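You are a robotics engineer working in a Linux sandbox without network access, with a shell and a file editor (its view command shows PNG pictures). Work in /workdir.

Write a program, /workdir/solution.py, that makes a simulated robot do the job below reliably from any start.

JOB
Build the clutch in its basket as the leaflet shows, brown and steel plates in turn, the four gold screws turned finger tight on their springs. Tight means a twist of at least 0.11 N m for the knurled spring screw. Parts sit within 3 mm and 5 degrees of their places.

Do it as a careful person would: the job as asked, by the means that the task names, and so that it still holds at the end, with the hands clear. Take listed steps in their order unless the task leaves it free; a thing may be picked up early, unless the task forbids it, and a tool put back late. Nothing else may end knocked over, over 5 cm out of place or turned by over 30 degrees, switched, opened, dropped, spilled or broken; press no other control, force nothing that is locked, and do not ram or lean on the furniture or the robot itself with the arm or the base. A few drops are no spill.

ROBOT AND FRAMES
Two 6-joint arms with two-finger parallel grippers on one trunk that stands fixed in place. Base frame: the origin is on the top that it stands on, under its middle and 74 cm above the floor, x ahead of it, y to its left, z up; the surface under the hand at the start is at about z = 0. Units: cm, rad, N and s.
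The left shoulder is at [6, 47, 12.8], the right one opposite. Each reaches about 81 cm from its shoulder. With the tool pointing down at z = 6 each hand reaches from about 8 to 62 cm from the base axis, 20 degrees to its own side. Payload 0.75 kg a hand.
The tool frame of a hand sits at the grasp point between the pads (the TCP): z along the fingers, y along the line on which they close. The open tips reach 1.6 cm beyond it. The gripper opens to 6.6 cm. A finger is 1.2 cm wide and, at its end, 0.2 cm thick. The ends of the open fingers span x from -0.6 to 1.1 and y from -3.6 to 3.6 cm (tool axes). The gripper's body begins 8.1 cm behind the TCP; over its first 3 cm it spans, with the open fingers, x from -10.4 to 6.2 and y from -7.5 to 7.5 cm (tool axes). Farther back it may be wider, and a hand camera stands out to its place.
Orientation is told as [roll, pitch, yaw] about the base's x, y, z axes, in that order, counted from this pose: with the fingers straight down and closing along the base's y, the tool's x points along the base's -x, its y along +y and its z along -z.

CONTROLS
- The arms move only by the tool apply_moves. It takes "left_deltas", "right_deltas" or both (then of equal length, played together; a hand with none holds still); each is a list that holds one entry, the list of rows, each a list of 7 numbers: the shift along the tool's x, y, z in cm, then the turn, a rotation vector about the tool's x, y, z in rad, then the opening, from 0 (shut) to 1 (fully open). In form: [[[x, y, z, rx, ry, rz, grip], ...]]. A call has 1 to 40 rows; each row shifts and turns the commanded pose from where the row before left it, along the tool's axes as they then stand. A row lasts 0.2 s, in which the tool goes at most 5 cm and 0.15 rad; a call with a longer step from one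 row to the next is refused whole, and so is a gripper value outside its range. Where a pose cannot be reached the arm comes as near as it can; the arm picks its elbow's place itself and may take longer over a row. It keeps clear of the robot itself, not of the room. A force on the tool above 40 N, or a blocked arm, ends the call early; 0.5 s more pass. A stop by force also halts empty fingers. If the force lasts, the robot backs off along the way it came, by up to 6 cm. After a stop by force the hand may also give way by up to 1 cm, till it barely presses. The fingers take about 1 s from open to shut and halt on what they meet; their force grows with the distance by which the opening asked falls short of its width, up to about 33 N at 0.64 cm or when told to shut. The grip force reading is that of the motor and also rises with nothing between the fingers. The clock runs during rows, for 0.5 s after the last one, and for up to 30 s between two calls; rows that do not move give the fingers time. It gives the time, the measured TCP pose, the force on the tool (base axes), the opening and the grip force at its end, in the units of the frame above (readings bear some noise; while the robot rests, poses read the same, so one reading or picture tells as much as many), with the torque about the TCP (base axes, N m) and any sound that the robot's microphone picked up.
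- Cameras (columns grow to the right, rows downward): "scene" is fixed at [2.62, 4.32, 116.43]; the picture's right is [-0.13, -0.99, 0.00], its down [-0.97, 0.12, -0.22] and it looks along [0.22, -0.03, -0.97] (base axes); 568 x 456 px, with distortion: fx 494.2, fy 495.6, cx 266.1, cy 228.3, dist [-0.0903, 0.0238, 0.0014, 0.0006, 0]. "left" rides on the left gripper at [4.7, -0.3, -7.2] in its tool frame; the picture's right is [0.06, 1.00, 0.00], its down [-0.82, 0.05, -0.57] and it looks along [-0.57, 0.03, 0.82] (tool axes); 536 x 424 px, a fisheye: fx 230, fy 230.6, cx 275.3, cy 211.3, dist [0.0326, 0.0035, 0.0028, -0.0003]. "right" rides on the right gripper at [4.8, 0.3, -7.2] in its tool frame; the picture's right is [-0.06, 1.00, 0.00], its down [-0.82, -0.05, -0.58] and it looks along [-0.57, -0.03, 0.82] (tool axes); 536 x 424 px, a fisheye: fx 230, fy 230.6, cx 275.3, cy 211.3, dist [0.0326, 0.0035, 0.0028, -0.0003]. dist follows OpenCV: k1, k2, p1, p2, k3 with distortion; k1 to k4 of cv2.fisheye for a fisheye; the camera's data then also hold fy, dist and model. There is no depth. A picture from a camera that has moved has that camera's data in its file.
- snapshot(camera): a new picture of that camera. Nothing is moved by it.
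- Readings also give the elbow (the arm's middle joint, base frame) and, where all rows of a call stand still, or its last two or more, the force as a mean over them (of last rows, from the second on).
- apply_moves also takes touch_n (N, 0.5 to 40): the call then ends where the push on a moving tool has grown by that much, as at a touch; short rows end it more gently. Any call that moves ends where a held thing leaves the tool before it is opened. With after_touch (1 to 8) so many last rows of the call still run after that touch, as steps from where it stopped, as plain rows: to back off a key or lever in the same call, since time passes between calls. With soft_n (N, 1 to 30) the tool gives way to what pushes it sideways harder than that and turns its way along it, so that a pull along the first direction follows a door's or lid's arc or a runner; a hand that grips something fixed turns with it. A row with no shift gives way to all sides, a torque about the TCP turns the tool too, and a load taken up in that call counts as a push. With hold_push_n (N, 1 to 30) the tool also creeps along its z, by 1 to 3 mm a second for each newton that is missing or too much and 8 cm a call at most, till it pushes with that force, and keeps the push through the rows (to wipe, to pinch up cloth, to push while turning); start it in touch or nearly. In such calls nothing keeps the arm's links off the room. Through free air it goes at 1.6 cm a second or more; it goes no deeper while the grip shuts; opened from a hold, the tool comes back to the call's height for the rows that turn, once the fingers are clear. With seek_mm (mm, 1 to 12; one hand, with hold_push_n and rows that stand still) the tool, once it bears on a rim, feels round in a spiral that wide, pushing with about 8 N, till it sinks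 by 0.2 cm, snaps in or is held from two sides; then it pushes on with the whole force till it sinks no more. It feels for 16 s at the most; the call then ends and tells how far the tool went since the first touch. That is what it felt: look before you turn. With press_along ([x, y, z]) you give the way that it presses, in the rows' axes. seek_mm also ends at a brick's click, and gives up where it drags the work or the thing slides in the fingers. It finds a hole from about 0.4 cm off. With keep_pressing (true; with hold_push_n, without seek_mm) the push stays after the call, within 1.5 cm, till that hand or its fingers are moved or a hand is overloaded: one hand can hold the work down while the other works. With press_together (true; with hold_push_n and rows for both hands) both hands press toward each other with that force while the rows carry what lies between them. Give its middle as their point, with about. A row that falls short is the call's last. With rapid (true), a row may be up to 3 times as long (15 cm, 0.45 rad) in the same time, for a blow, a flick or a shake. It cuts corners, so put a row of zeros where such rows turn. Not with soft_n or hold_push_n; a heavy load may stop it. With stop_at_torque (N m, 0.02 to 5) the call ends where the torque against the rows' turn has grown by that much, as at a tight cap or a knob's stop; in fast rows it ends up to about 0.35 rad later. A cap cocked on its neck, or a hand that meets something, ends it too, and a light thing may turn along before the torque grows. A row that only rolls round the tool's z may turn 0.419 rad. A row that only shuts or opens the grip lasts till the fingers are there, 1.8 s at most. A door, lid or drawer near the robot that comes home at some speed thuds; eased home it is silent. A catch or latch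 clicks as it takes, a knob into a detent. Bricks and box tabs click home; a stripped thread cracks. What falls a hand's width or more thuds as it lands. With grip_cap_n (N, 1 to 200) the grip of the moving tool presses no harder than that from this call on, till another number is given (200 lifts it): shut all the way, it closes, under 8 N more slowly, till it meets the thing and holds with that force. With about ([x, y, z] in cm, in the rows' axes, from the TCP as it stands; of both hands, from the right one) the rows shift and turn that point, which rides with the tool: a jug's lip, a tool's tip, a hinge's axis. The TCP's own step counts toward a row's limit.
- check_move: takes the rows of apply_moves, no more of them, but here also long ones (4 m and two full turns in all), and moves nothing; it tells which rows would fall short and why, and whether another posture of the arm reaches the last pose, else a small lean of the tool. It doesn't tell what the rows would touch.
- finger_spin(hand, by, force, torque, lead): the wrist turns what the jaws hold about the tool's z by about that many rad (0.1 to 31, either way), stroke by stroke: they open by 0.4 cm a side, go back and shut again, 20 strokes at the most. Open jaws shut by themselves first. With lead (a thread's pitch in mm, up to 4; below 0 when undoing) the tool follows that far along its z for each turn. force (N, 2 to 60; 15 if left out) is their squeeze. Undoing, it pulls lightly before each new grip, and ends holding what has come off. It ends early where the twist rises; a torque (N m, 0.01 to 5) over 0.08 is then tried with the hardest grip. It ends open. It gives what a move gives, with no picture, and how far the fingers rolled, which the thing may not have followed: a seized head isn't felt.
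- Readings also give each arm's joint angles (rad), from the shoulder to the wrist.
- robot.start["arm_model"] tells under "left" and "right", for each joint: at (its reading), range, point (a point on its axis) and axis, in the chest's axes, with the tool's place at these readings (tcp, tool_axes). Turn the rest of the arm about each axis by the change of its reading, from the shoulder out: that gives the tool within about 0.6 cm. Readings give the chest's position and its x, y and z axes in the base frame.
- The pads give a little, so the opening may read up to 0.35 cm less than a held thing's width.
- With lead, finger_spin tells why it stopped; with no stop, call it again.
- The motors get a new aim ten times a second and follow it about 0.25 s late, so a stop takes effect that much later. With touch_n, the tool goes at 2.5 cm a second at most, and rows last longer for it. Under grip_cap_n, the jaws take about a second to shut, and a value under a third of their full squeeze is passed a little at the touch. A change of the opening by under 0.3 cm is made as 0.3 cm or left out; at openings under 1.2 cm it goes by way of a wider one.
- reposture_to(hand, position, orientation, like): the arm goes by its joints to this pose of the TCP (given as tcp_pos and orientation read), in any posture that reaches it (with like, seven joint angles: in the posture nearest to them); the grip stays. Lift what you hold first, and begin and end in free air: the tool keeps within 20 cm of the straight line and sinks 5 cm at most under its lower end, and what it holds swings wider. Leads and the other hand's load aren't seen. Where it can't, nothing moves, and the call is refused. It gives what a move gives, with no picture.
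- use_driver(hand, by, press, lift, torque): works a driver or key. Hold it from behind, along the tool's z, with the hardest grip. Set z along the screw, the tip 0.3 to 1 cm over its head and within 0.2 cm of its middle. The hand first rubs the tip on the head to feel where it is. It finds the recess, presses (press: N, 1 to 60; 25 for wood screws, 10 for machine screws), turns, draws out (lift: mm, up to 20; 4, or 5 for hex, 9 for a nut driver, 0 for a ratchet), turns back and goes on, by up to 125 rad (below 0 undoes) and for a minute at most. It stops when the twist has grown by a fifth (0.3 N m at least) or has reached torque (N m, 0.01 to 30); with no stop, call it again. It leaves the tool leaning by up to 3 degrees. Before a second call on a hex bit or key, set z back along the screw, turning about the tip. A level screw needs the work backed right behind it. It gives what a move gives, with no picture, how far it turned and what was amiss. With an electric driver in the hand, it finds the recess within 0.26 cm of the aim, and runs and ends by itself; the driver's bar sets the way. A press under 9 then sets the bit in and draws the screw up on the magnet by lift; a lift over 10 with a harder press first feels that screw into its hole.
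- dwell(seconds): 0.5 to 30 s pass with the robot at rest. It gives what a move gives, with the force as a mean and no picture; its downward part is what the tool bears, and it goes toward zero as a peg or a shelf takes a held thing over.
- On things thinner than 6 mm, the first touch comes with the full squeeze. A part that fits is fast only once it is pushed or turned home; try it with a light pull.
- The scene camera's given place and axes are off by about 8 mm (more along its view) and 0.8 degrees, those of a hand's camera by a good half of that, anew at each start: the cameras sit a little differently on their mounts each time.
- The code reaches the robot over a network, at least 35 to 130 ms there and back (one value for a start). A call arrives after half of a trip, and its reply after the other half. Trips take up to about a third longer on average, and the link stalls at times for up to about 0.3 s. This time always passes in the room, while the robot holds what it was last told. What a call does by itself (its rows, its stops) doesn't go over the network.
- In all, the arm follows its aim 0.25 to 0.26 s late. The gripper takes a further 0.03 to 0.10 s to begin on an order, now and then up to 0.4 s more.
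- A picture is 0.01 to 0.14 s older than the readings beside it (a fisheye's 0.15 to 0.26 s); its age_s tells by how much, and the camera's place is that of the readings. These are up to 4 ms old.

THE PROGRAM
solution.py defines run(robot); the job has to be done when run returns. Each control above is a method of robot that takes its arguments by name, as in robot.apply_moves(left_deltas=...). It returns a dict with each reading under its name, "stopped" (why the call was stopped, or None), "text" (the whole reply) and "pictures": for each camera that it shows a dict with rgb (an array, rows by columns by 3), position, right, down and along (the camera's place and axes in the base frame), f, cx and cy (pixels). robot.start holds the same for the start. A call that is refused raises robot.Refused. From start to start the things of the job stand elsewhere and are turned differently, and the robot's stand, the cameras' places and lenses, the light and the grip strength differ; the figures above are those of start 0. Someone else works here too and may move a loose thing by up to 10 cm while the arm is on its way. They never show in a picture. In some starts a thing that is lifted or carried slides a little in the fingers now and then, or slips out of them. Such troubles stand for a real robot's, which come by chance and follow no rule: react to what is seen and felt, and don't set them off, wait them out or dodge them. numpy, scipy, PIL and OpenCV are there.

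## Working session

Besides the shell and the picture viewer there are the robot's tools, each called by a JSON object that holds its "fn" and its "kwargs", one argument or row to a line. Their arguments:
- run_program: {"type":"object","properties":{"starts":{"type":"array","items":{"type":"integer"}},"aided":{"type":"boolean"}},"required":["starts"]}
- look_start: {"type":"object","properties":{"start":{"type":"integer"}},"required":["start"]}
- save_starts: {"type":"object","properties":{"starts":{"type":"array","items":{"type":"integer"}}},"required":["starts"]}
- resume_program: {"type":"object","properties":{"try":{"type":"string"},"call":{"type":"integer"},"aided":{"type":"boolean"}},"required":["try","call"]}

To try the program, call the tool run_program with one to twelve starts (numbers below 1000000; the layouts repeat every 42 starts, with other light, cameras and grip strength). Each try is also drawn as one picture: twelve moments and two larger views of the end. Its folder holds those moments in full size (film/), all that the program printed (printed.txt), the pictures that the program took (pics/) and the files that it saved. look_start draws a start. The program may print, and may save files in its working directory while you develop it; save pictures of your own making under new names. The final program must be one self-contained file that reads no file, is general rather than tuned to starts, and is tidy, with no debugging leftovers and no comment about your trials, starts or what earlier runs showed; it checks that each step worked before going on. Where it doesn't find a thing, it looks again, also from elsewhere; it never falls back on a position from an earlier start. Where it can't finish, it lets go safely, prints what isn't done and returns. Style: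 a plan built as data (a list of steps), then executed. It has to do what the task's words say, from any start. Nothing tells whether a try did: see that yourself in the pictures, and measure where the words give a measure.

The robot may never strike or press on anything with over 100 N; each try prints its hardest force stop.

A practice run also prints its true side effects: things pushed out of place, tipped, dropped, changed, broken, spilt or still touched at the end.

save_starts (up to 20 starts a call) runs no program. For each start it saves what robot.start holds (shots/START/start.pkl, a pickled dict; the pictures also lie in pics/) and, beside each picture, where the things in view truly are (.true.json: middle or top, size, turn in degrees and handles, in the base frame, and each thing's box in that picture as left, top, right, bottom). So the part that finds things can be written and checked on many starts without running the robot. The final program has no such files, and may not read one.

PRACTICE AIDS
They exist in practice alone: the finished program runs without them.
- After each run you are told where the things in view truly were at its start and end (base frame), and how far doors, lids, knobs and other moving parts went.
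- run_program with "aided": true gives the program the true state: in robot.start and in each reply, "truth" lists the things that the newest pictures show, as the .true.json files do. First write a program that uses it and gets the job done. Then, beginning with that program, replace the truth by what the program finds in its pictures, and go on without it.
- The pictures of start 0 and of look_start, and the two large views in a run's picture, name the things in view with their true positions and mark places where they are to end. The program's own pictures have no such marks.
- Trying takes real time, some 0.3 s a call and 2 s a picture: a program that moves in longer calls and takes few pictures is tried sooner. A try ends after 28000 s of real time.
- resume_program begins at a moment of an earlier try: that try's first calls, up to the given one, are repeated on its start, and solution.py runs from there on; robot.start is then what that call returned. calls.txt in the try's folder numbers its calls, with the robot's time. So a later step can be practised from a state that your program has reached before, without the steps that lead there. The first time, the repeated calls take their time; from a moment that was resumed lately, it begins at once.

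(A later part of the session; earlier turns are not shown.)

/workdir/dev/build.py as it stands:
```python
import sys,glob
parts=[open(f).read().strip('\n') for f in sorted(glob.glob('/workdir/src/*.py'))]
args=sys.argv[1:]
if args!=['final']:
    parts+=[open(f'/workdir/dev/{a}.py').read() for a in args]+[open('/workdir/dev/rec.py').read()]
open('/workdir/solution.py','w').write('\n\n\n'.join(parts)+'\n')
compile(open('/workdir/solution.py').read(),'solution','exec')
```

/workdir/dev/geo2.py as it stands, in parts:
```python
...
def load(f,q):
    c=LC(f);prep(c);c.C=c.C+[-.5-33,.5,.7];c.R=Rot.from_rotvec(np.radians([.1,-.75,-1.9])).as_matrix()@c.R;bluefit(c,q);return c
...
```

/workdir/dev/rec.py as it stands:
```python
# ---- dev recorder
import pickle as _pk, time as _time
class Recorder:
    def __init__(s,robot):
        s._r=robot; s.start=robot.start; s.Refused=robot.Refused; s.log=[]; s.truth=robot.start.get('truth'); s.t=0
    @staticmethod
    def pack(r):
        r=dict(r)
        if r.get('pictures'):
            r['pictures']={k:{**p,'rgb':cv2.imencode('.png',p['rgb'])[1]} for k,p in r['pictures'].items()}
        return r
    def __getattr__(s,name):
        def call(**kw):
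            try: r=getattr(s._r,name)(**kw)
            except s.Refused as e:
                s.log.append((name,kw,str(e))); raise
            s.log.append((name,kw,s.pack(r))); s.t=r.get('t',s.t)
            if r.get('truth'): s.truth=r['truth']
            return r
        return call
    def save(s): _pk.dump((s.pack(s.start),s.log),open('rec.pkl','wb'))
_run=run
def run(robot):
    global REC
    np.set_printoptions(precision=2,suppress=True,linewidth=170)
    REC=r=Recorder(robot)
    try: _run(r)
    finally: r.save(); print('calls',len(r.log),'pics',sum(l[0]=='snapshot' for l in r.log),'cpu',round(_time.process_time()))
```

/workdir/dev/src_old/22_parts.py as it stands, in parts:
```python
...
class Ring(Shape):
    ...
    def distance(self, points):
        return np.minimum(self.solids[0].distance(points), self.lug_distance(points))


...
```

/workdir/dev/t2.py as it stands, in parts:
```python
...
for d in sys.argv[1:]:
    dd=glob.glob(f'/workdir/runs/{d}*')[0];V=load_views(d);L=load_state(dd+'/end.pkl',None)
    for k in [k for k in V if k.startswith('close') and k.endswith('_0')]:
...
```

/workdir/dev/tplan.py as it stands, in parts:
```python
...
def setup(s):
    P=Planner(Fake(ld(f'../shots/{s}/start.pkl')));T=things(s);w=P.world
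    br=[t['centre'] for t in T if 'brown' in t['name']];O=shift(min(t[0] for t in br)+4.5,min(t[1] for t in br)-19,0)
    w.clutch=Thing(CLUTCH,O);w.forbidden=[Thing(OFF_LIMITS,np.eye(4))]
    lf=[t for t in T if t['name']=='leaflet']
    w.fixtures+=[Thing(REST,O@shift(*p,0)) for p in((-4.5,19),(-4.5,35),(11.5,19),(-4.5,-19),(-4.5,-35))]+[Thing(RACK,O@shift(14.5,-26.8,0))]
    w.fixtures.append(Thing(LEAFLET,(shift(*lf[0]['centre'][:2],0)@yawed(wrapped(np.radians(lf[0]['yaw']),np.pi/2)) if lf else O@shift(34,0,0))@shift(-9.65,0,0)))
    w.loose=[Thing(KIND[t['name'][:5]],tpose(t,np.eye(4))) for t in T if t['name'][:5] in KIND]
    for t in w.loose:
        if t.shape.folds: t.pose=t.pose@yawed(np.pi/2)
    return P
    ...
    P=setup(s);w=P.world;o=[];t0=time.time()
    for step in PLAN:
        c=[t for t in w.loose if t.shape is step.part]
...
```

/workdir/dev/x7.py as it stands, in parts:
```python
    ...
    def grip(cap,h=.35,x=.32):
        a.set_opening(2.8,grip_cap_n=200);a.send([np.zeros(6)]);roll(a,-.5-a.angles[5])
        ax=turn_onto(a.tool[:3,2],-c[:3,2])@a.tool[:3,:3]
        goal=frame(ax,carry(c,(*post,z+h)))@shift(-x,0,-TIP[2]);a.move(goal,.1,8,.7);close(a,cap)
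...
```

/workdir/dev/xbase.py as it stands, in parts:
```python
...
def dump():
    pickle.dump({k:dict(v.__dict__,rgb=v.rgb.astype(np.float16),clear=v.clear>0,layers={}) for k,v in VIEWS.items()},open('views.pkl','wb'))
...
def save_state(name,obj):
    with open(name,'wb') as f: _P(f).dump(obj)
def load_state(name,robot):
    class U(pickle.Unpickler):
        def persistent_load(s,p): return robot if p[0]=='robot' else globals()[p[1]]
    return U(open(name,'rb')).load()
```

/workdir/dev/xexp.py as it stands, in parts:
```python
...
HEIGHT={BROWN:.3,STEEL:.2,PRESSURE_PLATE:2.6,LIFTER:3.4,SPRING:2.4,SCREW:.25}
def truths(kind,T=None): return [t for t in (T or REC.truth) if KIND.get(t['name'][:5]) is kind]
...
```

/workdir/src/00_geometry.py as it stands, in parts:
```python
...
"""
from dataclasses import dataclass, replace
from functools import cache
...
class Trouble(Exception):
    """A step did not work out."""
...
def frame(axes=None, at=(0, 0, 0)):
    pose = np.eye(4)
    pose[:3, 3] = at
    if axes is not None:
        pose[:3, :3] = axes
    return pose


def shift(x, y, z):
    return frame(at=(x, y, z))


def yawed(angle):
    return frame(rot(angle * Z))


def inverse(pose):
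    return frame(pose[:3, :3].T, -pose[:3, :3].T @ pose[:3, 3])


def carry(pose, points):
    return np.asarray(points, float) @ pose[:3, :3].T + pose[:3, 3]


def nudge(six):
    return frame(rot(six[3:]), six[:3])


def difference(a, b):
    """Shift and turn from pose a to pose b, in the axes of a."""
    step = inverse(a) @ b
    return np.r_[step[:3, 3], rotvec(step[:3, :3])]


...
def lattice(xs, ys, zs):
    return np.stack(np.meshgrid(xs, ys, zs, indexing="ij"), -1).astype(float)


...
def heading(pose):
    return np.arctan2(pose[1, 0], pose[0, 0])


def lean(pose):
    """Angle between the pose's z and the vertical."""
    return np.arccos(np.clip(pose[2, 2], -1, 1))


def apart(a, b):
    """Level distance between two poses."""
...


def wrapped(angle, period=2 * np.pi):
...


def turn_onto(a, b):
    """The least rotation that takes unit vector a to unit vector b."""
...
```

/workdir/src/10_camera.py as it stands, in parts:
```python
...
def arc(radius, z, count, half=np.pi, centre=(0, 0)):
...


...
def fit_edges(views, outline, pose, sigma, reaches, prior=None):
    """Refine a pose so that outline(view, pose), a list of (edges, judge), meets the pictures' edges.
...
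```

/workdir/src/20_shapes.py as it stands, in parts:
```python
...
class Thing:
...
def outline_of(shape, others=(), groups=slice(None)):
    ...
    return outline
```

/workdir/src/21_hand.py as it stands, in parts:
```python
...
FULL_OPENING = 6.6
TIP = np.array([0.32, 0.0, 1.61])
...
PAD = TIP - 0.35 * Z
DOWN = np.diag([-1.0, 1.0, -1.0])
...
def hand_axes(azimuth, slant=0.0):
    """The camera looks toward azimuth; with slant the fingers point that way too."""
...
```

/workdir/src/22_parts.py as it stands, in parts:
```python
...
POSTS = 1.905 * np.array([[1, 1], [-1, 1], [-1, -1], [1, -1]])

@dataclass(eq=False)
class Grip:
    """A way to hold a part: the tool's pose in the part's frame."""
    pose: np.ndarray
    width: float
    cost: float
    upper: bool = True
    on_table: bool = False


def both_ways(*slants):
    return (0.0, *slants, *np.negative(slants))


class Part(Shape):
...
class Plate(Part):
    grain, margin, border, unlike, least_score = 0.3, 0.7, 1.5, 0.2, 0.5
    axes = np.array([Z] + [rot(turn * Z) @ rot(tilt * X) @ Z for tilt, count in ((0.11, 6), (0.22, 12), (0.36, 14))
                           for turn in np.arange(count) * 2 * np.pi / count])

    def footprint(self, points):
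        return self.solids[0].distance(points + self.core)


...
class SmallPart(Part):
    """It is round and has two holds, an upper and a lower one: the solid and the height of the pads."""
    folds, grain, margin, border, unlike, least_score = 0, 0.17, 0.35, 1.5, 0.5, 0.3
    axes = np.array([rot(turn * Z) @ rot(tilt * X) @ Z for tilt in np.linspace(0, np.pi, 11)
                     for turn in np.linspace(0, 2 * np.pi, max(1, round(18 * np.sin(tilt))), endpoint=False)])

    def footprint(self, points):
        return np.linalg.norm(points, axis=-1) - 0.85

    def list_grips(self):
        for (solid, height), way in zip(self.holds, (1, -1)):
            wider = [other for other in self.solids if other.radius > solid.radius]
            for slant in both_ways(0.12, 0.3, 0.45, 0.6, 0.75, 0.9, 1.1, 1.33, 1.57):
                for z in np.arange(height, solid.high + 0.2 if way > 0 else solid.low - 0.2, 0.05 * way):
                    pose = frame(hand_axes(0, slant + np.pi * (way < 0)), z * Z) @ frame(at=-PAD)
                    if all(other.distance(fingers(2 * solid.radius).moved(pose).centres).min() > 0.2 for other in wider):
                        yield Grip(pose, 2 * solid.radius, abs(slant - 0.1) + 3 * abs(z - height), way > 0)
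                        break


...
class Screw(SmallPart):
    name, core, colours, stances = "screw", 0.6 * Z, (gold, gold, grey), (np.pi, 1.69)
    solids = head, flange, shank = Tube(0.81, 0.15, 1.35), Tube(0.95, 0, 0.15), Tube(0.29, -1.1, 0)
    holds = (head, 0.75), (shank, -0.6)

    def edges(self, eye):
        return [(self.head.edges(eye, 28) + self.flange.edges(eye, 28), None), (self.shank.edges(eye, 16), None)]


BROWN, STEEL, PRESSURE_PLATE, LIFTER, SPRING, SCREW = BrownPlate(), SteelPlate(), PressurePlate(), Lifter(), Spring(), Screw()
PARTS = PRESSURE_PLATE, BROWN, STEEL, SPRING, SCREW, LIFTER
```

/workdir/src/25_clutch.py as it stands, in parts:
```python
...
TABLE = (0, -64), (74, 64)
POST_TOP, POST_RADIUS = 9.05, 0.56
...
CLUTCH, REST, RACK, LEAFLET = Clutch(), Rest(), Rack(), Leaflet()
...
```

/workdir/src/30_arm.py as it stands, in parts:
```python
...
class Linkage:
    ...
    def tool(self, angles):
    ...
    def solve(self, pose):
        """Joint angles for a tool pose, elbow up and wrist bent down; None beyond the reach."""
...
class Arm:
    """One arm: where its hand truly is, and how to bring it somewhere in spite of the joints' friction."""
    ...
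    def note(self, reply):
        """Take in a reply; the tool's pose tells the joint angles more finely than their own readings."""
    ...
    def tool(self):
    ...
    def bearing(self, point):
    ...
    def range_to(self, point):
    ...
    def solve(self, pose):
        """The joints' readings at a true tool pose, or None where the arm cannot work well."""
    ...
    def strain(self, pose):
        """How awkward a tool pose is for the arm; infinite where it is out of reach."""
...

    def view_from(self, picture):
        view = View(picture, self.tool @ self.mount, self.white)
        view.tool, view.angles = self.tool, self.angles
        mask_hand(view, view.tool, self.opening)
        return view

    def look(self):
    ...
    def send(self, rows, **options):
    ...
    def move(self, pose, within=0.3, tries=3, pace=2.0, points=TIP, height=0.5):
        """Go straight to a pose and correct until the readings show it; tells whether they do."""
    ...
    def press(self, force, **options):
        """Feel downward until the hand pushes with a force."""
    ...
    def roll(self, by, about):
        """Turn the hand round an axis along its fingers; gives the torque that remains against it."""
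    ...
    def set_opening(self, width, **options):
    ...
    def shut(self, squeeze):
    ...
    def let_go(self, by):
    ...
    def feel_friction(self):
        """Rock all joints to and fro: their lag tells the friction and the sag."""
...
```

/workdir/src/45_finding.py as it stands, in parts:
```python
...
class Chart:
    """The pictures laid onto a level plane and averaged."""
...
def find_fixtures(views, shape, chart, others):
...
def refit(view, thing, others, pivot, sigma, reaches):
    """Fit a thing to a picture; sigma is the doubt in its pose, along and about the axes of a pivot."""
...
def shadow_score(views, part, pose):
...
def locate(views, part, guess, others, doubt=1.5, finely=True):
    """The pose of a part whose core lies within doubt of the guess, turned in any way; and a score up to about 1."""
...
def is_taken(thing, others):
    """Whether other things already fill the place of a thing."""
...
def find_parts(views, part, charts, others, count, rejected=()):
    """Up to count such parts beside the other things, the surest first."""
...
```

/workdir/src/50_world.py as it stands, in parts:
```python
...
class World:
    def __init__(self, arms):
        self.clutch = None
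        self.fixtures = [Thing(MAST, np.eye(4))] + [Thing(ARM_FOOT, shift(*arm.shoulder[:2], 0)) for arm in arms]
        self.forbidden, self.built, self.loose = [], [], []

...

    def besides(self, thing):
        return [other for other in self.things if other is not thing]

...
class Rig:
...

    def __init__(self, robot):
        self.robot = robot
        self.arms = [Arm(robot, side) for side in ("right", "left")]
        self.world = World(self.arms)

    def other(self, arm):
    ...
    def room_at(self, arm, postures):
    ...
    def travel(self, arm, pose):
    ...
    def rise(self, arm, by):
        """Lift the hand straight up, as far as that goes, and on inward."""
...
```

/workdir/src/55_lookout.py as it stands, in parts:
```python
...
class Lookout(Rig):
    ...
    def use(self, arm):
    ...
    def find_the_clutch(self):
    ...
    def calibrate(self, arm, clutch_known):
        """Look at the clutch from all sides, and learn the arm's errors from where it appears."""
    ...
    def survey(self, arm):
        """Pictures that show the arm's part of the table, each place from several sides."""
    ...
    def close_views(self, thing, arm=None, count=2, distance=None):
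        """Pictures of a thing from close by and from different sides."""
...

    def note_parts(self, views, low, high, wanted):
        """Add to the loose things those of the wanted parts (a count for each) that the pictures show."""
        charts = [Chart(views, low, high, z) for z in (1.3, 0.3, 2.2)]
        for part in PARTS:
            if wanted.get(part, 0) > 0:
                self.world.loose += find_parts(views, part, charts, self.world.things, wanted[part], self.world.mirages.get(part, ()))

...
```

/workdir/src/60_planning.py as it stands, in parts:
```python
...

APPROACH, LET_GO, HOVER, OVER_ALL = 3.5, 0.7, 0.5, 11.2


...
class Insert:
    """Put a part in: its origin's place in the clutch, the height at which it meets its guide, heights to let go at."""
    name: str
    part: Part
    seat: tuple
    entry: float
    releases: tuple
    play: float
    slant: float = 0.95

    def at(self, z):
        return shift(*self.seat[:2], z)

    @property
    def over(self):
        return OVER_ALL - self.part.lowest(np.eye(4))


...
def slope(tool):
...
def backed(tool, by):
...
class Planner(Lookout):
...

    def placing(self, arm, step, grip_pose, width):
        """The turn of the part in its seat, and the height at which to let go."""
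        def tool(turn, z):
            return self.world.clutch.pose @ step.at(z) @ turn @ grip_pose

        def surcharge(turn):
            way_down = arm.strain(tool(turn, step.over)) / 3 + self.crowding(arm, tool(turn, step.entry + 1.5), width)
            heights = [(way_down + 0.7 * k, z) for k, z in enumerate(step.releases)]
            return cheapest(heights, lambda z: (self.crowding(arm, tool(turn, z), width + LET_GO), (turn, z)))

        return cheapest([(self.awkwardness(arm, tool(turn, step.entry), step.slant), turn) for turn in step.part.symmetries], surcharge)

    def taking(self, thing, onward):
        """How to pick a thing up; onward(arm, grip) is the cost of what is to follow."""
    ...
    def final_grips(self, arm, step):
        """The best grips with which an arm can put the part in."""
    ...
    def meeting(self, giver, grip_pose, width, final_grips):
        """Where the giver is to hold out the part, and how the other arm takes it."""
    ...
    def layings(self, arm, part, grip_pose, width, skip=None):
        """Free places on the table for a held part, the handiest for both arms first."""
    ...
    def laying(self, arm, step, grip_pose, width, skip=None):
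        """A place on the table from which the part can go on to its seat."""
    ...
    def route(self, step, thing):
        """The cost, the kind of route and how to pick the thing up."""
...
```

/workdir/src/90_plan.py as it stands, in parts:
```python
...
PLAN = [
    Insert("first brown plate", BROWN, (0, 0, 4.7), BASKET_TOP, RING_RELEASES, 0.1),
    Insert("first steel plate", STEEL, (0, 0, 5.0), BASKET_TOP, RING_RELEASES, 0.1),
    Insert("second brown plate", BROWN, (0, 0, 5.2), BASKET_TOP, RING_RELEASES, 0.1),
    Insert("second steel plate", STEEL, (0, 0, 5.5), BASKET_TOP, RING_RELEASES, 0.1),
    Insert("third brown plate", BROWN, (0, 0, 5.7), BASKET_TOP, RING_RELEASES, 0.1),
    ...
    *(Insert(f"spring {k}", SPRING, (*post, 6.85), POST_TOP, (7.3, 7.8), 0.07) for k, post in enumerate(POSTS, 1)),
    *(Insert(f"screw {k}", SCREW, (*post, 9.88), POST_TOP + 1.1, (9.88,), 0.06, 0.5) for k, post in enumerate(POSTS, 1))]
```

```bash
cd /workdir; python - <<'E'
def sub(f,a,b,n=1):
    s=open(f).read(); assert s.count(a)>=1,(f,a); open(f,'w').write(s.replace(a,b) if n==0 else s.replace(a,b,n))
sub('src/50_world.py','''    def __init__(self, arms):
        self.clutch = None
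''','''    def __init__(self, arms, parts):
        self.clutch, self.parts, self.mirages = None, parts, {part: [] for part in parts}
''')
sub('src/50_world.py','''    def besides(self, thing):''','''    def missing(self, part):
        return self.parts.count(part) - sum(thing.shape is part for thing in self.built + self.loose)

    def besides(self, thing):''')
sub('src/50_world.py','''    def __init__(self, robot):
        self.robot = robot
        self.arms = [Arm(robot, side) for side in ("right", "left")]
        self.world = World(self.arms)''','''    def __init__(self, robot, parts):
        self.robot = robot
        self.arms = [Arm(robot, side) for side in ("right", "left")]
        self.world = World(self.arms, parts)''')
sub('src/55_lookout.py','''    def __init__(self, robot):
        super().__init__(robot)''','''    def __init__(self, robot, parts):
        super().__init__(robot, parts)''')
s=open('src/55_lookout.py').read()
s=s[:s.index('    def note_parts')]+'''    def note_parts(self, views, low, high, parts):
        """Add to the loose things those missing parts that the pictures show."""
        world = self.world
        charts = [Chart(views, low, high, z) for z in (1.3, 0.3, 2.2)]
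        for part in parts:
            world.loose += find_parts(views, part, charts, world.things, world.missing(part), world.mirages[part])

    def look_over(self):
        """Calibrate both arms and find everything on the table."""
        world, views = self.world, []
        for arm in self.arms:
            arm.feel_friction()
        self.find_the_clutch()
        for rank, arm in enumerate(sorted(self.arms, key=lambda arm: arm.range_to(world.clutch.pose[:3, 3]))):
            self.use(arm)
            self.calibrate(arm, rank > 0)
            views += self.survey(arm)
        for shape, z in ((LEAFLET, 0.3), (REST, 1.3), (RACK, 2.2)):
            world.fixtures += find_fixtures(views, shape, Chart(views, *TABLE, z), world.standing)
        if any(thing.shape is LEAFLET for thing in world.fixtures):
            world.forbidden.pop()
        self.note_parts(views, *TABLE, PARTS)

    def search(self, part):
        """Look the whole table over again for a part."""
        views = []
        for arm in self.arms:
            self.use(arm)
            views += self.survey(arm)
        self.note_parts(views, *TABLE, [part])
        self.world.mirages[part].clear()

    def search_near(self, part, place):
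        """Look for a part that has gone from a place."""
        views = self.close_views(Thing(part, frame(at=place * [1, 1, 0])), count=4, distance=30)
        self.note_parts(views, place[:2] - 15, place[:2] + 15, [part])

    def examine(self, thing):
        """Measure a loose thing's pose from close by; tells whether it is still there."""
        others = self.world.besides(thing)
        pose, score = locate(self.close_views(thing), thing.shape, thing.pose, others)
        if score > 0.55 - 0.03 * self.setbacks and not is_taken(Thing(thing.shape, pose), others):
            thing.pose = pose
            return True
        self.world.loose.remove(thing)
        self.world.mirages[thing.shape].append(frame(at=thing.core))
        self.search_near(thing.shape, thing.core)
        return False
'''
open('src/55_lookout.py','w').write(s)
sub('dev/tplan.py',"start.pkl')));T","start.pkl')),[]);T")
E
cat > src/70_skills.py <<'E'
# ---------------------------------------------------------------- handling the parts

class Handler(Planner):
    """Takes parts up, passes them on and lays them down."""

    def spot(self, arm, thing, doubt):
        """Bring a thing's pose up to date from the hand that is about to take it."""
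        view = arm.look()
        fit = refit(view, thing, self.world.besides(thing), frame(at=thing.core), doubt, (12, 8, 5, 3, 2, 1.5))
        if fit.support + 2 * shadow_score([view], thing.shape, fit.pose) < 1.2:
            raise Trouble(f"the {thing.shape.name} is not where it was")
        thing.pose = fit.pose

    def grasp(self, thing, take):
        arm, part = take.arm, thing.shape
        goal = shift(0, 0, 0.15 * take.grip.on_table) @ thing.pose @ take.pose
        arm.move(backed(goal, 0.8), 0.15, 2, 1.2)
        arm.move(goal, 0.1, 4, 0.6, height=1)
        if take.grip.on_table:
            arm.press(3)
        arm.shut(part.squeeze)
        if arm.opening < 0.15 or abs(arm.opening + 0.15 - take.grip.width) > 0.5:
            arm.set_opening(take.opening)
            raise Trouble(f"the fingers missed the {part.name}")
        held = inverse(arm.tool) @ thing.pose
        arm.load, arm.held = thing, shift(0, -carry(held @ take.pose, PAD)[1], 0) @ held

    def check_hold(self, arm, view):
        """Measure how the part sits in the fingers, where it may have slid or swung."""
        part, pad = arm.load.shape, frame(at=PAD)
        if arm.opening < 0.15:
            raise Trouble(f"the {part.name} slipped out of the fingers")
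        best, best_score = None, -1
        for swing, slide in product(both_ways(0.2, 0.45, 0.8), both_ways(0.35)):
            guess = Thing(part, arm.tool @ pad @ nudge([0, 0, slide, 0, swing, 0]) @ inverse(pad) @ arm.held)
            fit = refit(view, guess, [], arm.tool @ pad, [0.2, 0.06, 0.15, 0.04, 0.08, 0.04], (8, 5, 3, 2, 1.5))
            if fit.count > 15 and fit.support - 0.04 * (best is not None) > best_score:
                best, best_score = fit, fit.support
            if best_score > 0.7:
                break
        if best_score < 0.4:
            raise Trouble(f"the {part.name} is not to be seen in the fingers")
        arm.held = inverse(arm.tool) @ best.pose

    def pick(self, thing, take):
        arm = take.arm
        self.use(arm)
        arm.set_opening(take.opening)
        self.travel(arm, backed(thing.pose @ take.pose, APPROACH))
        self.spot(arm, thing, [0.4, 0.4, 0.12, 0.02, 0.02, 0.05])
        self.grasp(thing, take)
        self.world.loose.remove(thing)
        self.rise(arm, 4)
        self.check_hold(arm, arm.look())

    def hand_over(self, giver, pose, take):
        thing, taker = giver.load, take.arm
        self.travel(giver, pose @ inverse(giver.held))
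        self.check_hold(giver, giver.look())
        thing.pose = giver.tool @ giver.held
        taker.set_opening(take.opening)
        self.travel(taker, backed(thing.pose @ take.pose, 6))
        for back, doubt in ((3, 0.4), (1, 0.2)):
            taker.move(backed(thing.pose @ take.pose, back), 0.2, 2)
            self.spot(taker, thing, [doubt] * 3 + [0.02] * 3)
        self.grasp(thing, take)
        giver.let_go(1.6)
        giver.move(backed(giver.tool, 6), 1, 1, 1.5)
        self.use(taker)
        self.check_hold(taker, taker.look())

    def put_down(self, arm, pose):
        thing = arm.load
        self.use(arm)
        self.travel(arm, backed(pose @ inverse(arm.held), APPROACH))
        self.check_hold(arm, arm.look())
        for height in (0.9, 0.1):
            arm.move(shift(0, 0, height) @ pose @ inverse(arm.held), 0.1, 3, 0.8, height=1)
        thing.pose = pose
        arm.let_go(1.4)
        self.world.loose.append(thing)
        arm.move(backed(arm.tool, APPROACH), 1, 1, 1.2)

    def riders(self, thing):
        """The small parts that would be knocked if a plate were lifted."""
        sweep = lattice([0], [0], np.arange(0.5, 4, 0.2)).reshape(-1, 1, 3)
        return [other for other in self.world.loose if isinstance(thing.shape, Plate) and isinstance(other.shape, SmallPart)
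                and thing.distance(other.rims - sweep).min() < 0.12]


class Fitter(Handler):
    """Puts the parts into the clutch."""

    def sight_clutch(self, view, *more):
        """The clutch's pose as this camera has it."""
        fit = fit_edges([view], outline_of(CLUTCH, [*self.world.built, *more]), self.world.clutch.pose, [0.3] * 3 + [0.01] * 3, (6, 4, 2, 1.5))
        if fit.support < 0.5:
            raise Trouble("the clutch does not show clearly")
        return fit.pose

    def sight_load(self, arm):
        view = arm.look()
        self.check_hold(arm, view)
        return self.sight_clutch(view, Thing(arm.load.shape, arm.tool @ arm.held))

    def lower(self, arm, step, turn):
        """Line the held part up over its guide and lower it; tells whether it has gone in."""
        def go(z, within, tries):
            return arm.move(clutch @ step.at(z) @ turn @ inverse(arm.held), within, tries, 0.5, carry(arm.held, step.part.leads), 0.4)

        for _ in range(7):
            clutch = self.sight_load(arm)
            if go(step.entry + HOVER, step.play, 0):
                break
            go(step.entry + HOVER, 0.8 * step.play, 3)
        cost, way = self.placing(arm, step, inverse(arm.held), arm.opening, [turn])
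        if way is None:
            raise Trouble(f"the {step.name} sits badly in the fingers")
        release = way[1]
        if not go(max(release, step.entry - 0.45), 0.14, 2) and release < step.entry - 0.45 or step.part is SCREW:
            arm.press(6, seek_mm=3)
        if (inverse(clutch) @ arm.tool @ arm.held)[2, 3] > step.entry - 0.2 > release + 0.2:
            return False
        if (inverse(clutch) @ arm.tool @ arm.held)[2, 3] > release + 0.2 and step.part is not SCREW:
            go(release, 0.15, 2)
        off = difference(self.sight_load(arm) @ step.at(release) @ turn, arm.tool @ arm.held)
        return np.hypot(*off[:2]) < 0.22 and off[2] < step.slack and np.hypot(*off[3:5]) < 0.12

    def settled(self, view, step, turn):
        """Where the part has come to rest on its way to the seat, in the clutch's frame; None if it is not there."""
        clutch = self.sight_clutch(view, Thing(step.part, self.world.clutch.pose @ step.at(step.seat[2]) @ turn))
        others = [Thing(CLUTCH, clutch)] + [Thing(thing.shape, clutch @ inverse(self.world.clutch.pose) @ thing.pose) for thing in self.world.built]
        fits = [refit(view, thing, others, frame(at=thing.core), [0.08, 0.08, 0.3, 0.04, 0.04, 0.03], (5, 3, 2, 1.5))
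                for thing in (Thing(step.part, clutch @ step.at(z) @ turn) for z in np.arange(step.seat[2], step.entry + 0.4, 0.4))]
        best = max(fits, key=lambda fit: fit.support + 0.08 * (fit is fits[0]))
        return inverse(clutch) @ best.pose if best.support > 0.45 else None

    def insert(self, arm, step, turn):
        thing, world = arm.load, self.world
        self.use(arm)
        self.travel(arm, world.clutch.pose @ step.at(step.over) @ turn @ inverse(arm.held))
        for _ in range(3):
            if self.lower(arm, step, turn):
                break
            self.rise(arm, step.entry + 1.2 - (arm.tool @ arm.held)[2, 3])
        else:
            raise Trouble(f"the {step.name} does not go in")
        arm.let_go(LET_GO)
        self.rise(arm, 5)
        arm.set_opening(FULL_OPENING)
        rest = self.settled(arm.look(), step, turn)
        if rest is None:
            raise Trouble(f"the {step.name} is not in its place")
        thing.pose = world.clutch.pose @ rest
        if rest[2, 3] > step.seat[2] + 0.3 or np.sin(lean(rest)) > 0.09:
            world.loose.append(thing)
            raise Trouble(f"the {step.name} has not gone home")
        thing.pose = world.clutch.pose @ step.at(step.seat[2]) @ turn
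        world.built.append(thing)

    def tighten(self, step):
        """Turn a screw stroke by stroke, till the fingers slip on it against more than the twist that is asked."""
        world = self.world
        screw = min((thing for thing in world.built if thing.shape is SCREW), key=lambda thing: apart(thing.pose, world.clutch.pose @ step.at(0)))
        axis = TIP * [1, 0, 0]

        def over_head(clutch, azimuth, tips):
            return frame(turn_onto(Z, clutch[:3, 2]) @ hand_axes(azimuth), carry(clutch @ step.at(tips), (0, 0, 0))) @ frame(at=-TIP)

        def wound_back(arm):
            angles = arm.solve(over_head(world.clutch.pose, arm.bearing(screw.core), screw.pose[2, 3]))
            return arm.bearing(screw.core) + angles[5] + STROKE / 2

        arm = min(self.arms, key=lambda arm: arm.strain(over_head(world.clutch.pose, arm.bearing(screw.core), step.tight + 3)))
        self.use(arm)
        arm.set_opening(2.8)
        azimuth, twists, depth = wound_back(arm), [], 0.4
        self.travel(arm, over_head(world.clutch.pose, azimuth, screw.pose[2, 3] + 2.2))
        for stroke in range(16):
            clutch = self.sight_clutch(arm.look())
            arm.move(over_head(clutch, azimuth, screw.pose[2, 3] + depth), 0.1, 4, 0.7)
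            arm.shut(SCREW.squeeze)
            if not 1.2 < arm.opening < 2.0:
                arm.set_opening(2.8)
                raise Trouble(f"the fingers missed {step.name}")
            twists.append(arm.roll(STROKE, axis))
            arm.let_go(1.3)
            screw.pose[2, 3] = max(step.tight, screw.pose[2, 3] - 0.1 * STROKE / (2 * np.pi))
            arm.move(over_head(clutch, azimuth - STROKE, screw.pose[2, 3] + 0.5), 0.25, 2, 0.7)
            free = arm.roll(-STROKE, axis)
            if twists[-1] - free > step.twist:
                break
        else:
            raise Trouble(f"{step.name} does not get tight")
        self.rise(arm, 4)
E
cat > src/80_building.py <<'E'
# ---------------------------------------------------------------- working through the steps

class Builder(Fitter):
    MOST_SETBACKS = 8

    def __init__(self, robot, parts):
        super().__init__(robot, parts)
        self.failures = Counter()

    def fetch(self, step):
        """Pick up a part for the step, or else a part that is in its way."""
        world = self.world
        if not any(thing.shape is step.part for thing in world.loose):
            self.search(step.part)
        things = [thing for thing in world.loose if thing.shape is step.part]
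        if not things:
            raise Trouble(f"no {step.part.name} is to be seen")
        thing = min(things, key=lambda thing: apart(thing.pose, world.clutch.pose) + 30 * len(self.riders(thing)) + 15 * self.failures[thing])
        if not self.examine(thing):
            return
        for rider in self.riders(thing):
            if not self.examine(rider):
                return
            if rider in self.riders(thing) and not self.failures[rider]:
                take = self.taking(rider, lambda arm, grip: 0.0 if any(True for _ in self.layings(arm, rider.shape, grip.pose, grip.width)) else np.inf)[1]
                if take:
                    self.failures[rider] += 1
                    return self.pick(rider, take)
        self.failures[thing] += 1
        take = self.route(step, thing)[2]
        if take is None:
            raise Trouble(f"the {step.part.name} cannot be gripped where it lies")
        self.pick(thing, take)

    def pass_on(self, arm, step):
        """Bring the part in a hand one stage nearer to its seat; tells whether it is in."""
        part, grip_pose = arm.load.shape, inverse(arm.held)
        if part is step.part:
            cost, way = self.placing(arm, step, grip_pose, arm.opening)
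            if cost < 14 and self.setbacks % 3 < 2:
                self.insert(arm, step, way[0])
                return True
            if isinstance(part, SmallPart) and grip_pose[2, 2] > -0.5:
                way = self.meeting(arm, grip_pose, arm.opening, self.final_grips(self.other(arm), step))[1]
                if way:
                    self.hand_over(arm, *way)
                    return False
            pose = self.laying(arm, step, grip_pose, arm.opening)
            if pose is not None:
                self.put_down(arm, pose)
                return False
        self.put_aside(arm)
        return False

    def put_aside(self, arm):
        pose = next(self.layings(arm, arm.load.shape, inverse(arm.held), arm.opening), None)
        if pose is None:
            raise Trouble(f"there is no place for the {arm.load.shape.name}")
        self.put_down(arm, pose)

    def advance(self, step):
        """Do the next thing that the step needs; tells whether it is done."""
        if isinstance(step, Tighten):
            self.tighten(step)
            return True
        for arm in self.arms:
            if arm.load:
                return self.pass_on(arm, step)
        self.fetch(step)
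        return False

    def recover(self):
        """Get the hands into free air, and find again what they have lost."""
        lost = []
        for arm in self.arms:
            arm.send([np.zeros(6)] * 3)
            if arm.load and arm.opening < 0.15:
                lost.append((arm.load.shape, carry(arm.tool, TIP)))
                arm.let_go(2)
            if self.room_at(arm, [arm.angles])[0] < 1.5:
                self.rise(arm, 4)
        for part, place in lost:
            self.search_near(part, place)

    def carry_out(self, step):
        self.setbacks, troubled = 0, False
        for _ in range(40):
            try:
                if troubled:
                    troubled = False
                    self.recover()
                if self.advance(step):
                    return
            except (Trouble, self.robot.Refused) as trouble:
                self.setbacks, troubled = self.setbacks + 1, True
                print(f"{step.name}: {trouble}")
                if self.setbacks > self.MOST_SETBACKS:
                    break
        raise Trouble(f"gave up on {step.name}")

    def clear_hands(self):
        for arm in self.arms:
            for action in (self.put_aside if arm.load else None, self.park):
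                try:
                    if action:
                        action(arm)
                except (Trouble, self.robot.Refused) as trouble:
                    print(f"clearing the {arm.side} hand: {trouble}")
E
python - <<'E'
import os;os.chdir('/workdir')
def sub(f,a,b,n=1):
    s=open(f).read(); assert s.count(a)>=1,(f,a); open(f,'w').write(s.replace(a,b) if n==0 else s.replace(a,b,n))
sub('src/00_geometry.py','from dataclasses','from collections import Counter\nfrom dataclasses')
sub('src/60_planning.py','''APPROACH, LET_GO, HOVER, OVER_ALL = 3.5, 0.7, 0.5, 11.2
''','''APPROACH, LET_GO, HOVER, OVER_ALL, STROKE = 3.5, 0.7, 0.5, 11.2, 5.2
''')
sub('src/60_planning.py','''    slant: float = 0.95
''','''    slant: float = 0.95
    slack: float = 0.3
''')
sub('src/60_planning.py','''@dataclass
class Take:''','''@dataclass(eq=False)
class Tighten:
    """Turn the screw on a post down to a height, until it takes more than a twist."""
    name: str
    post: tuple
    tight: float
    twist: float

    def at(self, z):
        return shift(*self.post, z)


@dataclass
class Take:''')
sub('src/60_planning.py','def placing(self, arm, step, grip_pose, width):','def placing(self, arm, step, grip_pose, width, turns=None):')
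sub('src/60_planning.py','step.slant), turn) for turn in step.part.symmetries]','step.slant), turn) for turn in turns or step.part.symmetries]')
sub('src/22_parts.py','''    grain, margin, border, unlike, least_score = 0.3, 0.7, 1.5, 0.2, 0.5
''','''    grain, margin, border, unlike, least_score = 0.3, 0.7, 1.5, 0.2, 0.5
    leads = arc(4.5, 0, 4).points
''')
sub('src/22_parts.py','''0, 0.17, 0.35, 1.5, 0.5, 0.3
''','''0, 0.17, 0.35, 1.5, 0.5, 0.3
    leads = np.zeros((1, 3))
''')
sub('src/22_parts.py','''    holds = (head, 0.75), (shank, -0.6)
''','''    holds, leads = ((head, 0.75), (shank, -0.6)), np.array([[0, 0, shank.low]])
''')
s=open('src/90_plan.py').read()
s=s[:s.index('    *(Insert(f"screw')]+'''    *(step for k, post in enumerate(POSTS, 1) for step in (
        Insert(f"screw {k}", SCREW, (*post, 9.88), POST_TOP + 1.1, (9.88,), 0.06, 0.5, 0.18),
        Tighten(f"tightening screw {k}", post, 9.28, 0.13)))]


def run(robot):
    builder = Builder(robot, [step.part for step in PLAN if isinstance(step, Insert)])
    to_do = list(PLAN)
    try:
        builder.look_over()
        while to_do:
            builder.carry_out(to_do[0])
            to_do.pop(0)
    except (Trouble, robot.Refused) as trouble:
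        print(f"Stopped: {trouble}. Not done: {', '.join(step.name for step in to_do)}.")
    builder.clear_hands()
'''
open('src/90_plan.py','w').write(s)
sub('dev/tplan.py',"for step in PLAN:","for step in [s for s in PLAN if isinstance(s,Insert)]:")
E
```

```text
(no output)
```

```bash
cd /workdir; df -h . | tail -1; du -sh runs; ls runs/019_start7/pics | head -5; head -5 runs/019_start7/calls.txt; cat > dev/xl.py <<'E'
# ---- dev logging hooks
import os,traceback,copy
LOG=open('log.txt','w',buffering=1);META=[];CUR={}
def log(*a): print(f'[{len(REC.log)+CUR.get("off",0)} v{len(META)-1}]',*a,file=LOG)
def hook(cls,name,after=None,before=None):
    f=getattr(cls,name)
    def g(s,*a,**k):
        pre=before(s,*a,**k) if before else None
        r=f(s,*a,**k)
        if after: after(s,r,pre,*a,**k)
        return r
    setattr(cls,name,g)
def s6(d): return '('+' '.join(f'{x:.1f}' for x in d[:3]*10)+' mm|'+' '.join(f'{x:.1f}' for x in np.degrees(d[3:]))+')'
def TW():
    B=CUR['B'];c=B.world.clutch.pose;c=c@yawed(wrapped(heading(c),np.pi/2)-heading(c))
    if 'O' not in CUR:
        import json;s=int(os.getcwd().split('start')[-1].split('/')[0].split('_')[0])%42;T={}
        for cam in['scene','left','right']:
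            for t in json.load(open(f'/workdir/shots/{s}/pics/000_{cam}.true.json'))['things']: T[t['name'],tuple(t['centre'])]=t
        br=[t['centre'] for t in T.values() if 'brown' in t['name']];CUR['O']=shift(-min(t[0] for t in br)-4.5,19-min(t[1] for t in br),0)
    return c@CUR['O']
def vs_truth(part,pose):
    T=truths(part) if REC.truth else []
    if not T: return ''
    m=HEIGHT[part]/2*Z;W=TW();t=min(T,key=lambda t:np.linalg.norm(carry(W,t['centre'])-carry(pose,m)))
    return f"truth err {np.round((carry(pose,m)-carry(W,t['centre']))*10,1)} tilt {t['tilt']}/{np.degrees(lean(pose)):.0f} yaw {t['yaw']:.0f}"
def _view(s,v,pre,pic):
    B=CUR.get('B')
    META.append(dict(call=len(REC.log)-1,side=s.side,pose=v.pose,tool=v.tool,angles=v.angles,white=s.white,opening=s.opening,held=s.held,load=s.load and s.load.shape.name,truth=REC.truth,
        things=B and [(getattr(t.shape,'name',type(t.shape).__name__),t.pose.copy(),t in B.world.built) for t in B.world.things]));v.index=len(META)-1
hook(Arm,'view_from',_view)
FITS=[]
_fe=fit_edges
def fit_edges(*a,**k):
    f=_fe(*a,**k);FITS.append(f);del FITS[:-40];return f
_rf=refit
RF=[]
def refit(view,thing,*a):
    f=_rf(view,thing,*a);RF.append(f);META[view.index].setdefault('fits',[]).append((thing.shape.name,thing.pose,f.pose,f.support));return f
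_lo=locate
def locate(views,part,guess,others,doubt=1.5,finely=True):
    r=_lo(views,part,guess,others,doubt,finely)
    if finely: log('locate',part.name,np.round(carry(r[0],part.core),1),'score %.2f'%r[1],vs_truth(part,r[0]));META[-1]['located']=(part.name,r[0])
    return r
def clr(*a,**k): RF.clear()
def sups(): return ' '.join(f'{f.support:.2f}' for f in RF)+f' n{RF[0].count}'
hook(Lookout,'note_parts',lambda s,r,p,*a:log('loose',[(t.shape.name[:6],*np.round(t.core,1).tolist()) for t in s.world.loose],'fixtures',[type(t.shape).__name__ for t in s.world.fixtures[3:]]))
hook(Handler,'spot',lambda s,r,p,arm,t,d:log('spot',s6(difference(p,t.pose)),sups(),vs_truth(t.shape,t.pose)),lambda s,arm,t,d:(clr(),t.pose)[1])
hook(Handler,'grasp',lambda s,r,p,t,k:log('grasp',k.arm.side,'w',k.arm.opening,'of',round(k.grip.width,2),'miss',s6(difference(t.pose@k.pose,k.arm.tool))))
hook(Handler,'check_hold',lambda s,r,p,arm,v:log('hold',s6(difference(inverse(p)@frame(at=PAD),inverse(arm.held)@frame(at=PAD))),'w',arm.opening,sups(),vs_truth(arm.load.shape,arm.tool@arm.held)),lambda s,arm,v:(clr(),arm.held)[1])
hook(Handler,'pick',None,lambda s,t,k:log('PICK',t.shape.name,k.arm.side,np.round(t.core,1),'slope %.2f'%slope(t.pose@k.pose),'upper',k.grip.upper,'table',k.grip.on_table,'open',round(k.opening,1)))
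hook(Handler,'hand_over',None,lambda s,g,p,k:log('HAND OVER at',np.round(p[:3,3]),'axis',np.round(p[:3,2],1)))
hook(Handler,'put_down',None,lambda s,a,p:log('PUT DOWN at',np.round(p[:3,3],1),'lean %.2f'%lean(p)))
def _sc(s,r,p,v,*m):
    META[v.index]['clutch']=r;CUR['c']=r;a=[a for a in s.arms if a.load]
    log(' clutch',s6(difference(s.world.clutch.pose,r)),'%.2f n%d'%(FITS[-1].support,FITS[-1].count),*(['part at',s6(difference(r@CUR['step'].at(0)@CUR['turn'],a[0].tool@a[0].held))] if a else []))
hook(Fitter,'sight_clutch',_sc)
hook(Fitter,'insert',None,lambda s,a,st,turn:(CUR.update(turn=turn),log('INSERT',a.side,'slope %.2f'%slope(st.at(0)@turn@inverse(a.held)))))
hook(Fitter,'lower',lambda s,r,*a:log('lowered',r))
hook(Fitter,'settled',lambda s,r,p,v,st,turn:log('settled',r is not None and s6(difference(st.at(st.seat[2])@turn,r)),sups(),r is not None and vs_truth(st.part,s.world.clutch.pose@r)),clr)
hook(Arm,'press',lambda s,r,p,*a,**k:log('press',s6(difference(p,s.tool)),s.reply['text'][:260].replace('\n',' ')),lambda s,*a,**k:s.tool)
hook(Arm,'roll',lambda s,r,p,by,ab:log('roll',by,'torque %.3f'%r,'w',s.opening,'q6 %.2f'%s.angles[5],'moved',np.round((carry(s.tool,TIP)-p)*10,1),s.reply.get('sound') or ''),lambda s,*a:carry(s.tool,TIP))
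hook(Planner,'route',lambda s,r,p,*a:log('route',round(r[0],1),r[1] and r[1].__name__))
def _co(s,step):
    CUR['step']=step;n=len(REC.log)+CUR.get('off',0);log('=====',step.name,'t',REC.t,'cpu',round(_time.process_time()))
    save_state(f'state{PLAN.index(step):02d}_{n}.pkl',s)
hook(Builder,'carry_out',None,_co)
_T=Trouble.__init__
def _ti(s,m): _T(s,m);log('TROUBLE',m,'in',[f.name for f in traceback.extract_stack()[-6:-1]],sups() if RF else '')
Trouble.__init__=_ti
_bi=Builder.__init__
def _b(s,*a): _bi(s,*a);CUR['B']=s
Builder.__init__=_b
_run0=run
def run(robot):
    try:
        if RESUME:
            f,last=RESUME;f=__import__('glob').glob(f'/workdir/runs/{f}*')[0];B=CUR['B']=load_state(f,robot);k=int(f.split('state')[1][:2])
            for a in B.arms: a.note(robot.start)
            try:
                for step in PLAN[k:last]: B.carry_out(step)
            except Trouble as t: print('STOP',t)
            B.clear_hands()
        else: _run0(robot)
    finally:
        pickle.dump(META,open('meta.pkl','wb'));log('END t',REC.t);print('t',REC.t)
RESUME=None
E
python dev/build.py xbase xexp xl; cat /tmp/tplan_all.txt | tail -n +12
```

```text
/dev/vda        252G  2.8G   79G   4% /
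1.2G	runs
000_left.json
000_left.png
000_right.json
000_right.png
000_scene.json
1 2.0 s apply_moves
2 3.8 s apply_moves
3 5.6 s apply_moves
4 7.4 s apply_moves
5 9.2 s apply_moves
12 [28.  5.] bro:dL1 ste:dR2 bro:dL1 ste:dR2 bro:dL1 lif:dR1 pre:dL0 spr:dR1 spr:dR1 spr:dR0 missing scr:hR8 scr:hR8 scr:hR8 scr:hR9 15
13 [28. -5.] bro:dL1 ste:dR6 bro:dL1 ste:dR2 bro:dL1 lif:dR1 pre:dL1 spr:dR0 spr:dR0 spr:dR0 spr:dR0 scr:hR8 scr:hR8 scr:hR9 scr:hR9 17
14 [33.  0.] bro:dL1 ste:dR2 bro:dL1 ste:dR2 bro:dL1 lif:dL1 pre:dL0 spr:dR0 spr:dR0 spr:dR1 missing scr:hR9 scr:hR10 scr:hR8 scr:hR9 13
15 [28.  5.] bro:dL1 ste:dR3 bro:dL1 ste:dR2 bro:dL1 lif:dR1 pre:dL0 spr:dR1 spr:dR1 spr:dL0 spr:dR0 scr:hR11 scr:hR10 scr:hR8 scr:hR8 21
16 [28.  5.] bro:dL1 ste:dR3 bro:dL1 ste:dR2 bro:dL1 lif:dL1 pre:dL0 spr:dR1 spr:dR1 spr:dR0 spr:dL1 scr:hR11 scr:hR8 scr:hR8 scr:hL12 20
```

{"fn": "run_program", "kwargs": {
  "starts": [0],
  "aided": true
}}

```text
start 0: the program crashed; ended at 19 s after 9 calls; force stops 0; side effects: none; picture: runs/020_start0/film.png
truly, at the start (base frame, cm): brown friction plate middle [28.5, 19.0, 1.5], turned -90.0 degrees; steel clutch plate middle [28.5, -19.0, 1.4], turned -90.0 degrees; brown friction plate middle [28.5, 35.0, 1.5], turned -90.0 degrees; steel clutch plate middle [28.5, -35.0, 1.4], turned -90.0 degrees; brown friction plate middle [44.5, 19.0, 1.5], turned -90.0 degrees; clutch lifter middle [48.3, -44.7, 1.7], turned -32.0 degrees; pressure plate middle [49.6, 39.3, 1.3], turned -138.0 degrees; green clutch spring middle [38.8, -31.9, 1.2], turned 77.0 degrees; green clutch spring middle [49.1, -0.3, 1.2], turned -78.0 degrees; green clutch spring middle [19.7, 3.3, 1.2], turned -141.0 degrees; green clutch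 spring middle [37.9, -20.7, 1.2], turned 1.0 degrees; knurled spring screw middle [44.5, 6.7, 1.2], turned 86.0 degrees; knurled spring screw middle [19.4, -16.8, 1.2], turned 103.0 degrees; knurled spring screw middle [27.2, -42.6, 1.2], turned 59.0 degrees; knurled spring screw middle [27.2, -9.6, 1.2], turned 61.0 degrees; leaflet middle [63.9, -9.9, 13.3], turned -88.0 degrees
truly, at the end (base frame, cm): brown friction plate middle [28.5, 19.0, 1.5], turned -90.0 degrees; steel clutch plate middle [28.5, -19.0, 1.4], turned -90.0 degrees; brown friction plate middle [28.5, 35.0, 1.5], turned -90.0 degrees; steel clutch plate middle [28.5, -35.0, 1.4], turned -90.0 degrees; brown friction plate middle [44.5, 19.0, 1.5], turned -90.0 degrees; clutch lifter middle [48.3, -44.7, 1.7], turned -32.0 degrees; pressure plate middle [49.6, 39.3, 1.3], turned -138.0 degrees; green clutch spring middle [38.8, -31.9, 1.2], turned 77.0 degrees; green clutch spring middle [49.1, -0.3, 1.2], turned -78.0 degrees; green clutch spring middle [19.7, 3.3, 1.2], turned -141.0 degrees; green clutch spring middle [37.9, -20.7, 1.2], turned 1.0 degrees; knurled spring screw middle [44.5, 6.7, 1.2], turned 86.0 degrees; knurled spring screw middle [19.4, -16.8, 1.2], turned 103.0 degrees; knurled spring screw middle [27.2, -42.6, 1.2], turned 59.0 degrees; knurled spring screw middle [27.2, -9.6, 1.2], turned 61.0 degrees
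t 19.1
calls 9 pics 0 cpu 2
Traceback (most recent call last):
  File "solution.py", line 2351, in run
    try: _run(r)
         ~~~~^^^
  File "solution.py", line 2318, in run
    else: _run0(robot)
          ~~~~~^^^^^^^
  File "solution.py", line 2191, in run
    builder.look_over()
    ~~~~~~~~~~~~~~~~~^^
  File "solution.py", line 1630, in look_over
    self.calibrate(arm, rank > 0)
    ~~~~~~~~~~~~~~^^^^^^^^^^^^^^^
  File "solution.py", line 1548, in calibrate
    for angles in varied(postures, 8) + varied(postures[1::2], 8):
                  ~~~~~~^^^^^^^^^^^^^
  File "solution.py", line 1180, in varied
    scaled = np.array(postures) * [3, 2, 1.5, 1.5, 1.5, 0.6]
             ~~~~~~~~~~~~~~~~~~~^~~~~~~~~~~~~~~~~~~~~~~~~~~~
ValueError: operands could not be broadcast together with shapes (0,) (6,)
```

```bash
cd /workdir; grep -n "np.full(len(near)" -B4 -A3 runs/019_start7/solution.py; grep -n "free_postures(arm" runs/019_start7/solution.py
```

```text
1150-        rows = [balls.centres[:, 2] - balls.radii]
1151-        for thing in (*self.things, *self.forbidden, *extra):
1152-            near = np.linalg.norm(balls.centres - thing.pose[:3, 3], axis=1) - balls.radii < thing.shape.size + 4
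1153-            if thing is not skip and near.any():
1154:                rows.append(np.full(len(near), 4.0))
1155-                rows[-1][near] = thing.distance(balls.centres[near]) - balls.radii[near]
1156-        return np.array(rows)
1157-
1271:                yield [self.look_from(arm, angles) for angles in self.free_postures(arm, poses, 2)[:1]]
1290:        postures = self.free_postures(arm, poses, 4.5)
1320:        postures = self.free_postures(arm, poses, 3)
```

```bash
cd /workdir; sed -i 's/thing.shape.size + 4$/thing.shape.size + 6/; s/np.full(len(near), 4.0)/np.full(len(near), 6.0)/' src/50_world.py; python - <<'E'
import os;os.chdir('/workdir')
def sub(f,a,b,n=1):
    s=open(f).read(); assert s.count(a)>=1,(f,a); open(f,'w').write(s.replace(a,b) if n==0 else s.replace(a,b,n))
sub('src/40_calibration.py','''    scaled = np.array(postures) * [3''','''    if not postures:
        return []
    scaled = np.array(postures) * [3''')
E
python dev/build.py xbase xexp xl
```

```text
(no output)
```

{"fn": "run_program", "kwargs": {
  "starts": [0],
  "aided": true
}}

```text
start 0: the program ran to its end; ended at 2619 s after 1575 calls; force stops 0; side effects: none; picture: runs/021_start0/film.png
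truly, at the start (base frame, cm): brown friction plate middle [28.5, 19.0, 1.5], turned -90.0 degrees; steel clutch plate middle [28.5, -19.0, 1.4], turned -90.0 degrees; brown friction plate middle [28.5, 35.0, 1.5], turned -90.0 degrees; steel clutch plate middle [28.5, -35.0, 1.4], turned -90.0 degrees; brown friction plate middle [44.5, 19.0, 1.5], turned -90.0 degrees; clutch lifter middle [48.3, -44.7, 1.7], turned -32.0 degrees; pressure plate middle [49.6, 39.3, 1.3], turned -138.0 degrees; green clutch spring middle [38.8, -31.9, 1.2], turned 77.0 degrees; green clutch spring middle [49.1, -0.3, 1.2], turned -78.0 degrees; green clutch spring middle [19.7, 3.3, 1.2], turned -141.0 degrees; green clutch spring middle [37.9, -20.7, 1.2], turned 1.0 degrees; knurled spring screw middle [44.5, 6.7, 1.2], turned 86.0 degrees; knurled spring screw middle [19.4, -16.8, 1.2], turned 103.0 degrees; knurled spring screw middle [27.2, -42.6, 1.2], turned 59.0 degrees; knurled spring screw middle [27.2, -9.6, 1.2], turned 61.0 degrees; leaflet middle [63.9, -9.9, 13.3], turned -88.0 degrees
truly, at the end (base frame, cm): brown friction plate middle [33.0, 0.0, 4.8], turned 180.0 degrees; brown friction plate middle [33.0, 0.0, 5.8], turned -180.0 degrees; brown friction plate middle [33.0, 0.0, 5.3], turned -180.0 degrees; pressure plate middle [33.0, 0.0, 7.3], turned 180.0 degrees; green clutch spring middle [34.9, 2.0, 8.1], turned -122.0 degrees; green clutch spring middle [31.0, 1.9, 8.1], turned -55.0 degrees; green clutch spring middle [18.9, 5.9, 1.2], turned -72.0 degrees; green clutch spring middle [13.1, 0.2, 1.2], turned 104.0 degrees; knurled spring screw middle [44.5, 6.7, 1.2], turned 86.0 degrees; knurled spring screw middle [19.4, -16.8, 1.2], turned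 103.0 degrees; knurled spring screw middle [27.2, -42.6, 1.2], turned 59.0 degrees; knurled spring screw middle [27.2, -9.6, 1.2], turned 61.0 degrees
pressure plate: the pressure plate is not where it was
spring 1: the spring 1 does not go in
spring 1: the spring 1 does not go in
spring 1: the left arm finds no free way
spring 1: the spring 1 does not go in
spring 1: the spring 1 sits badly in the fingers
spring 1: the left arm finds no free way
spring 3: the left arm finds no free way
spring 3: the spring 3 does not go in
spring 3: the right arm finds no free way
spring 3: the spring 3 does not go in
spring 3: the spring 3 does not go in
Stopped: gave up on spring 3. Not done: spring 3, spring 4, screw 1, tightening screw 1, screw 2, tightening screw 2, screw 3, tightening screw 3, screw 4, tightening screw 4.
t 2618.8
calls 1575 pics 381 cpu 126
```

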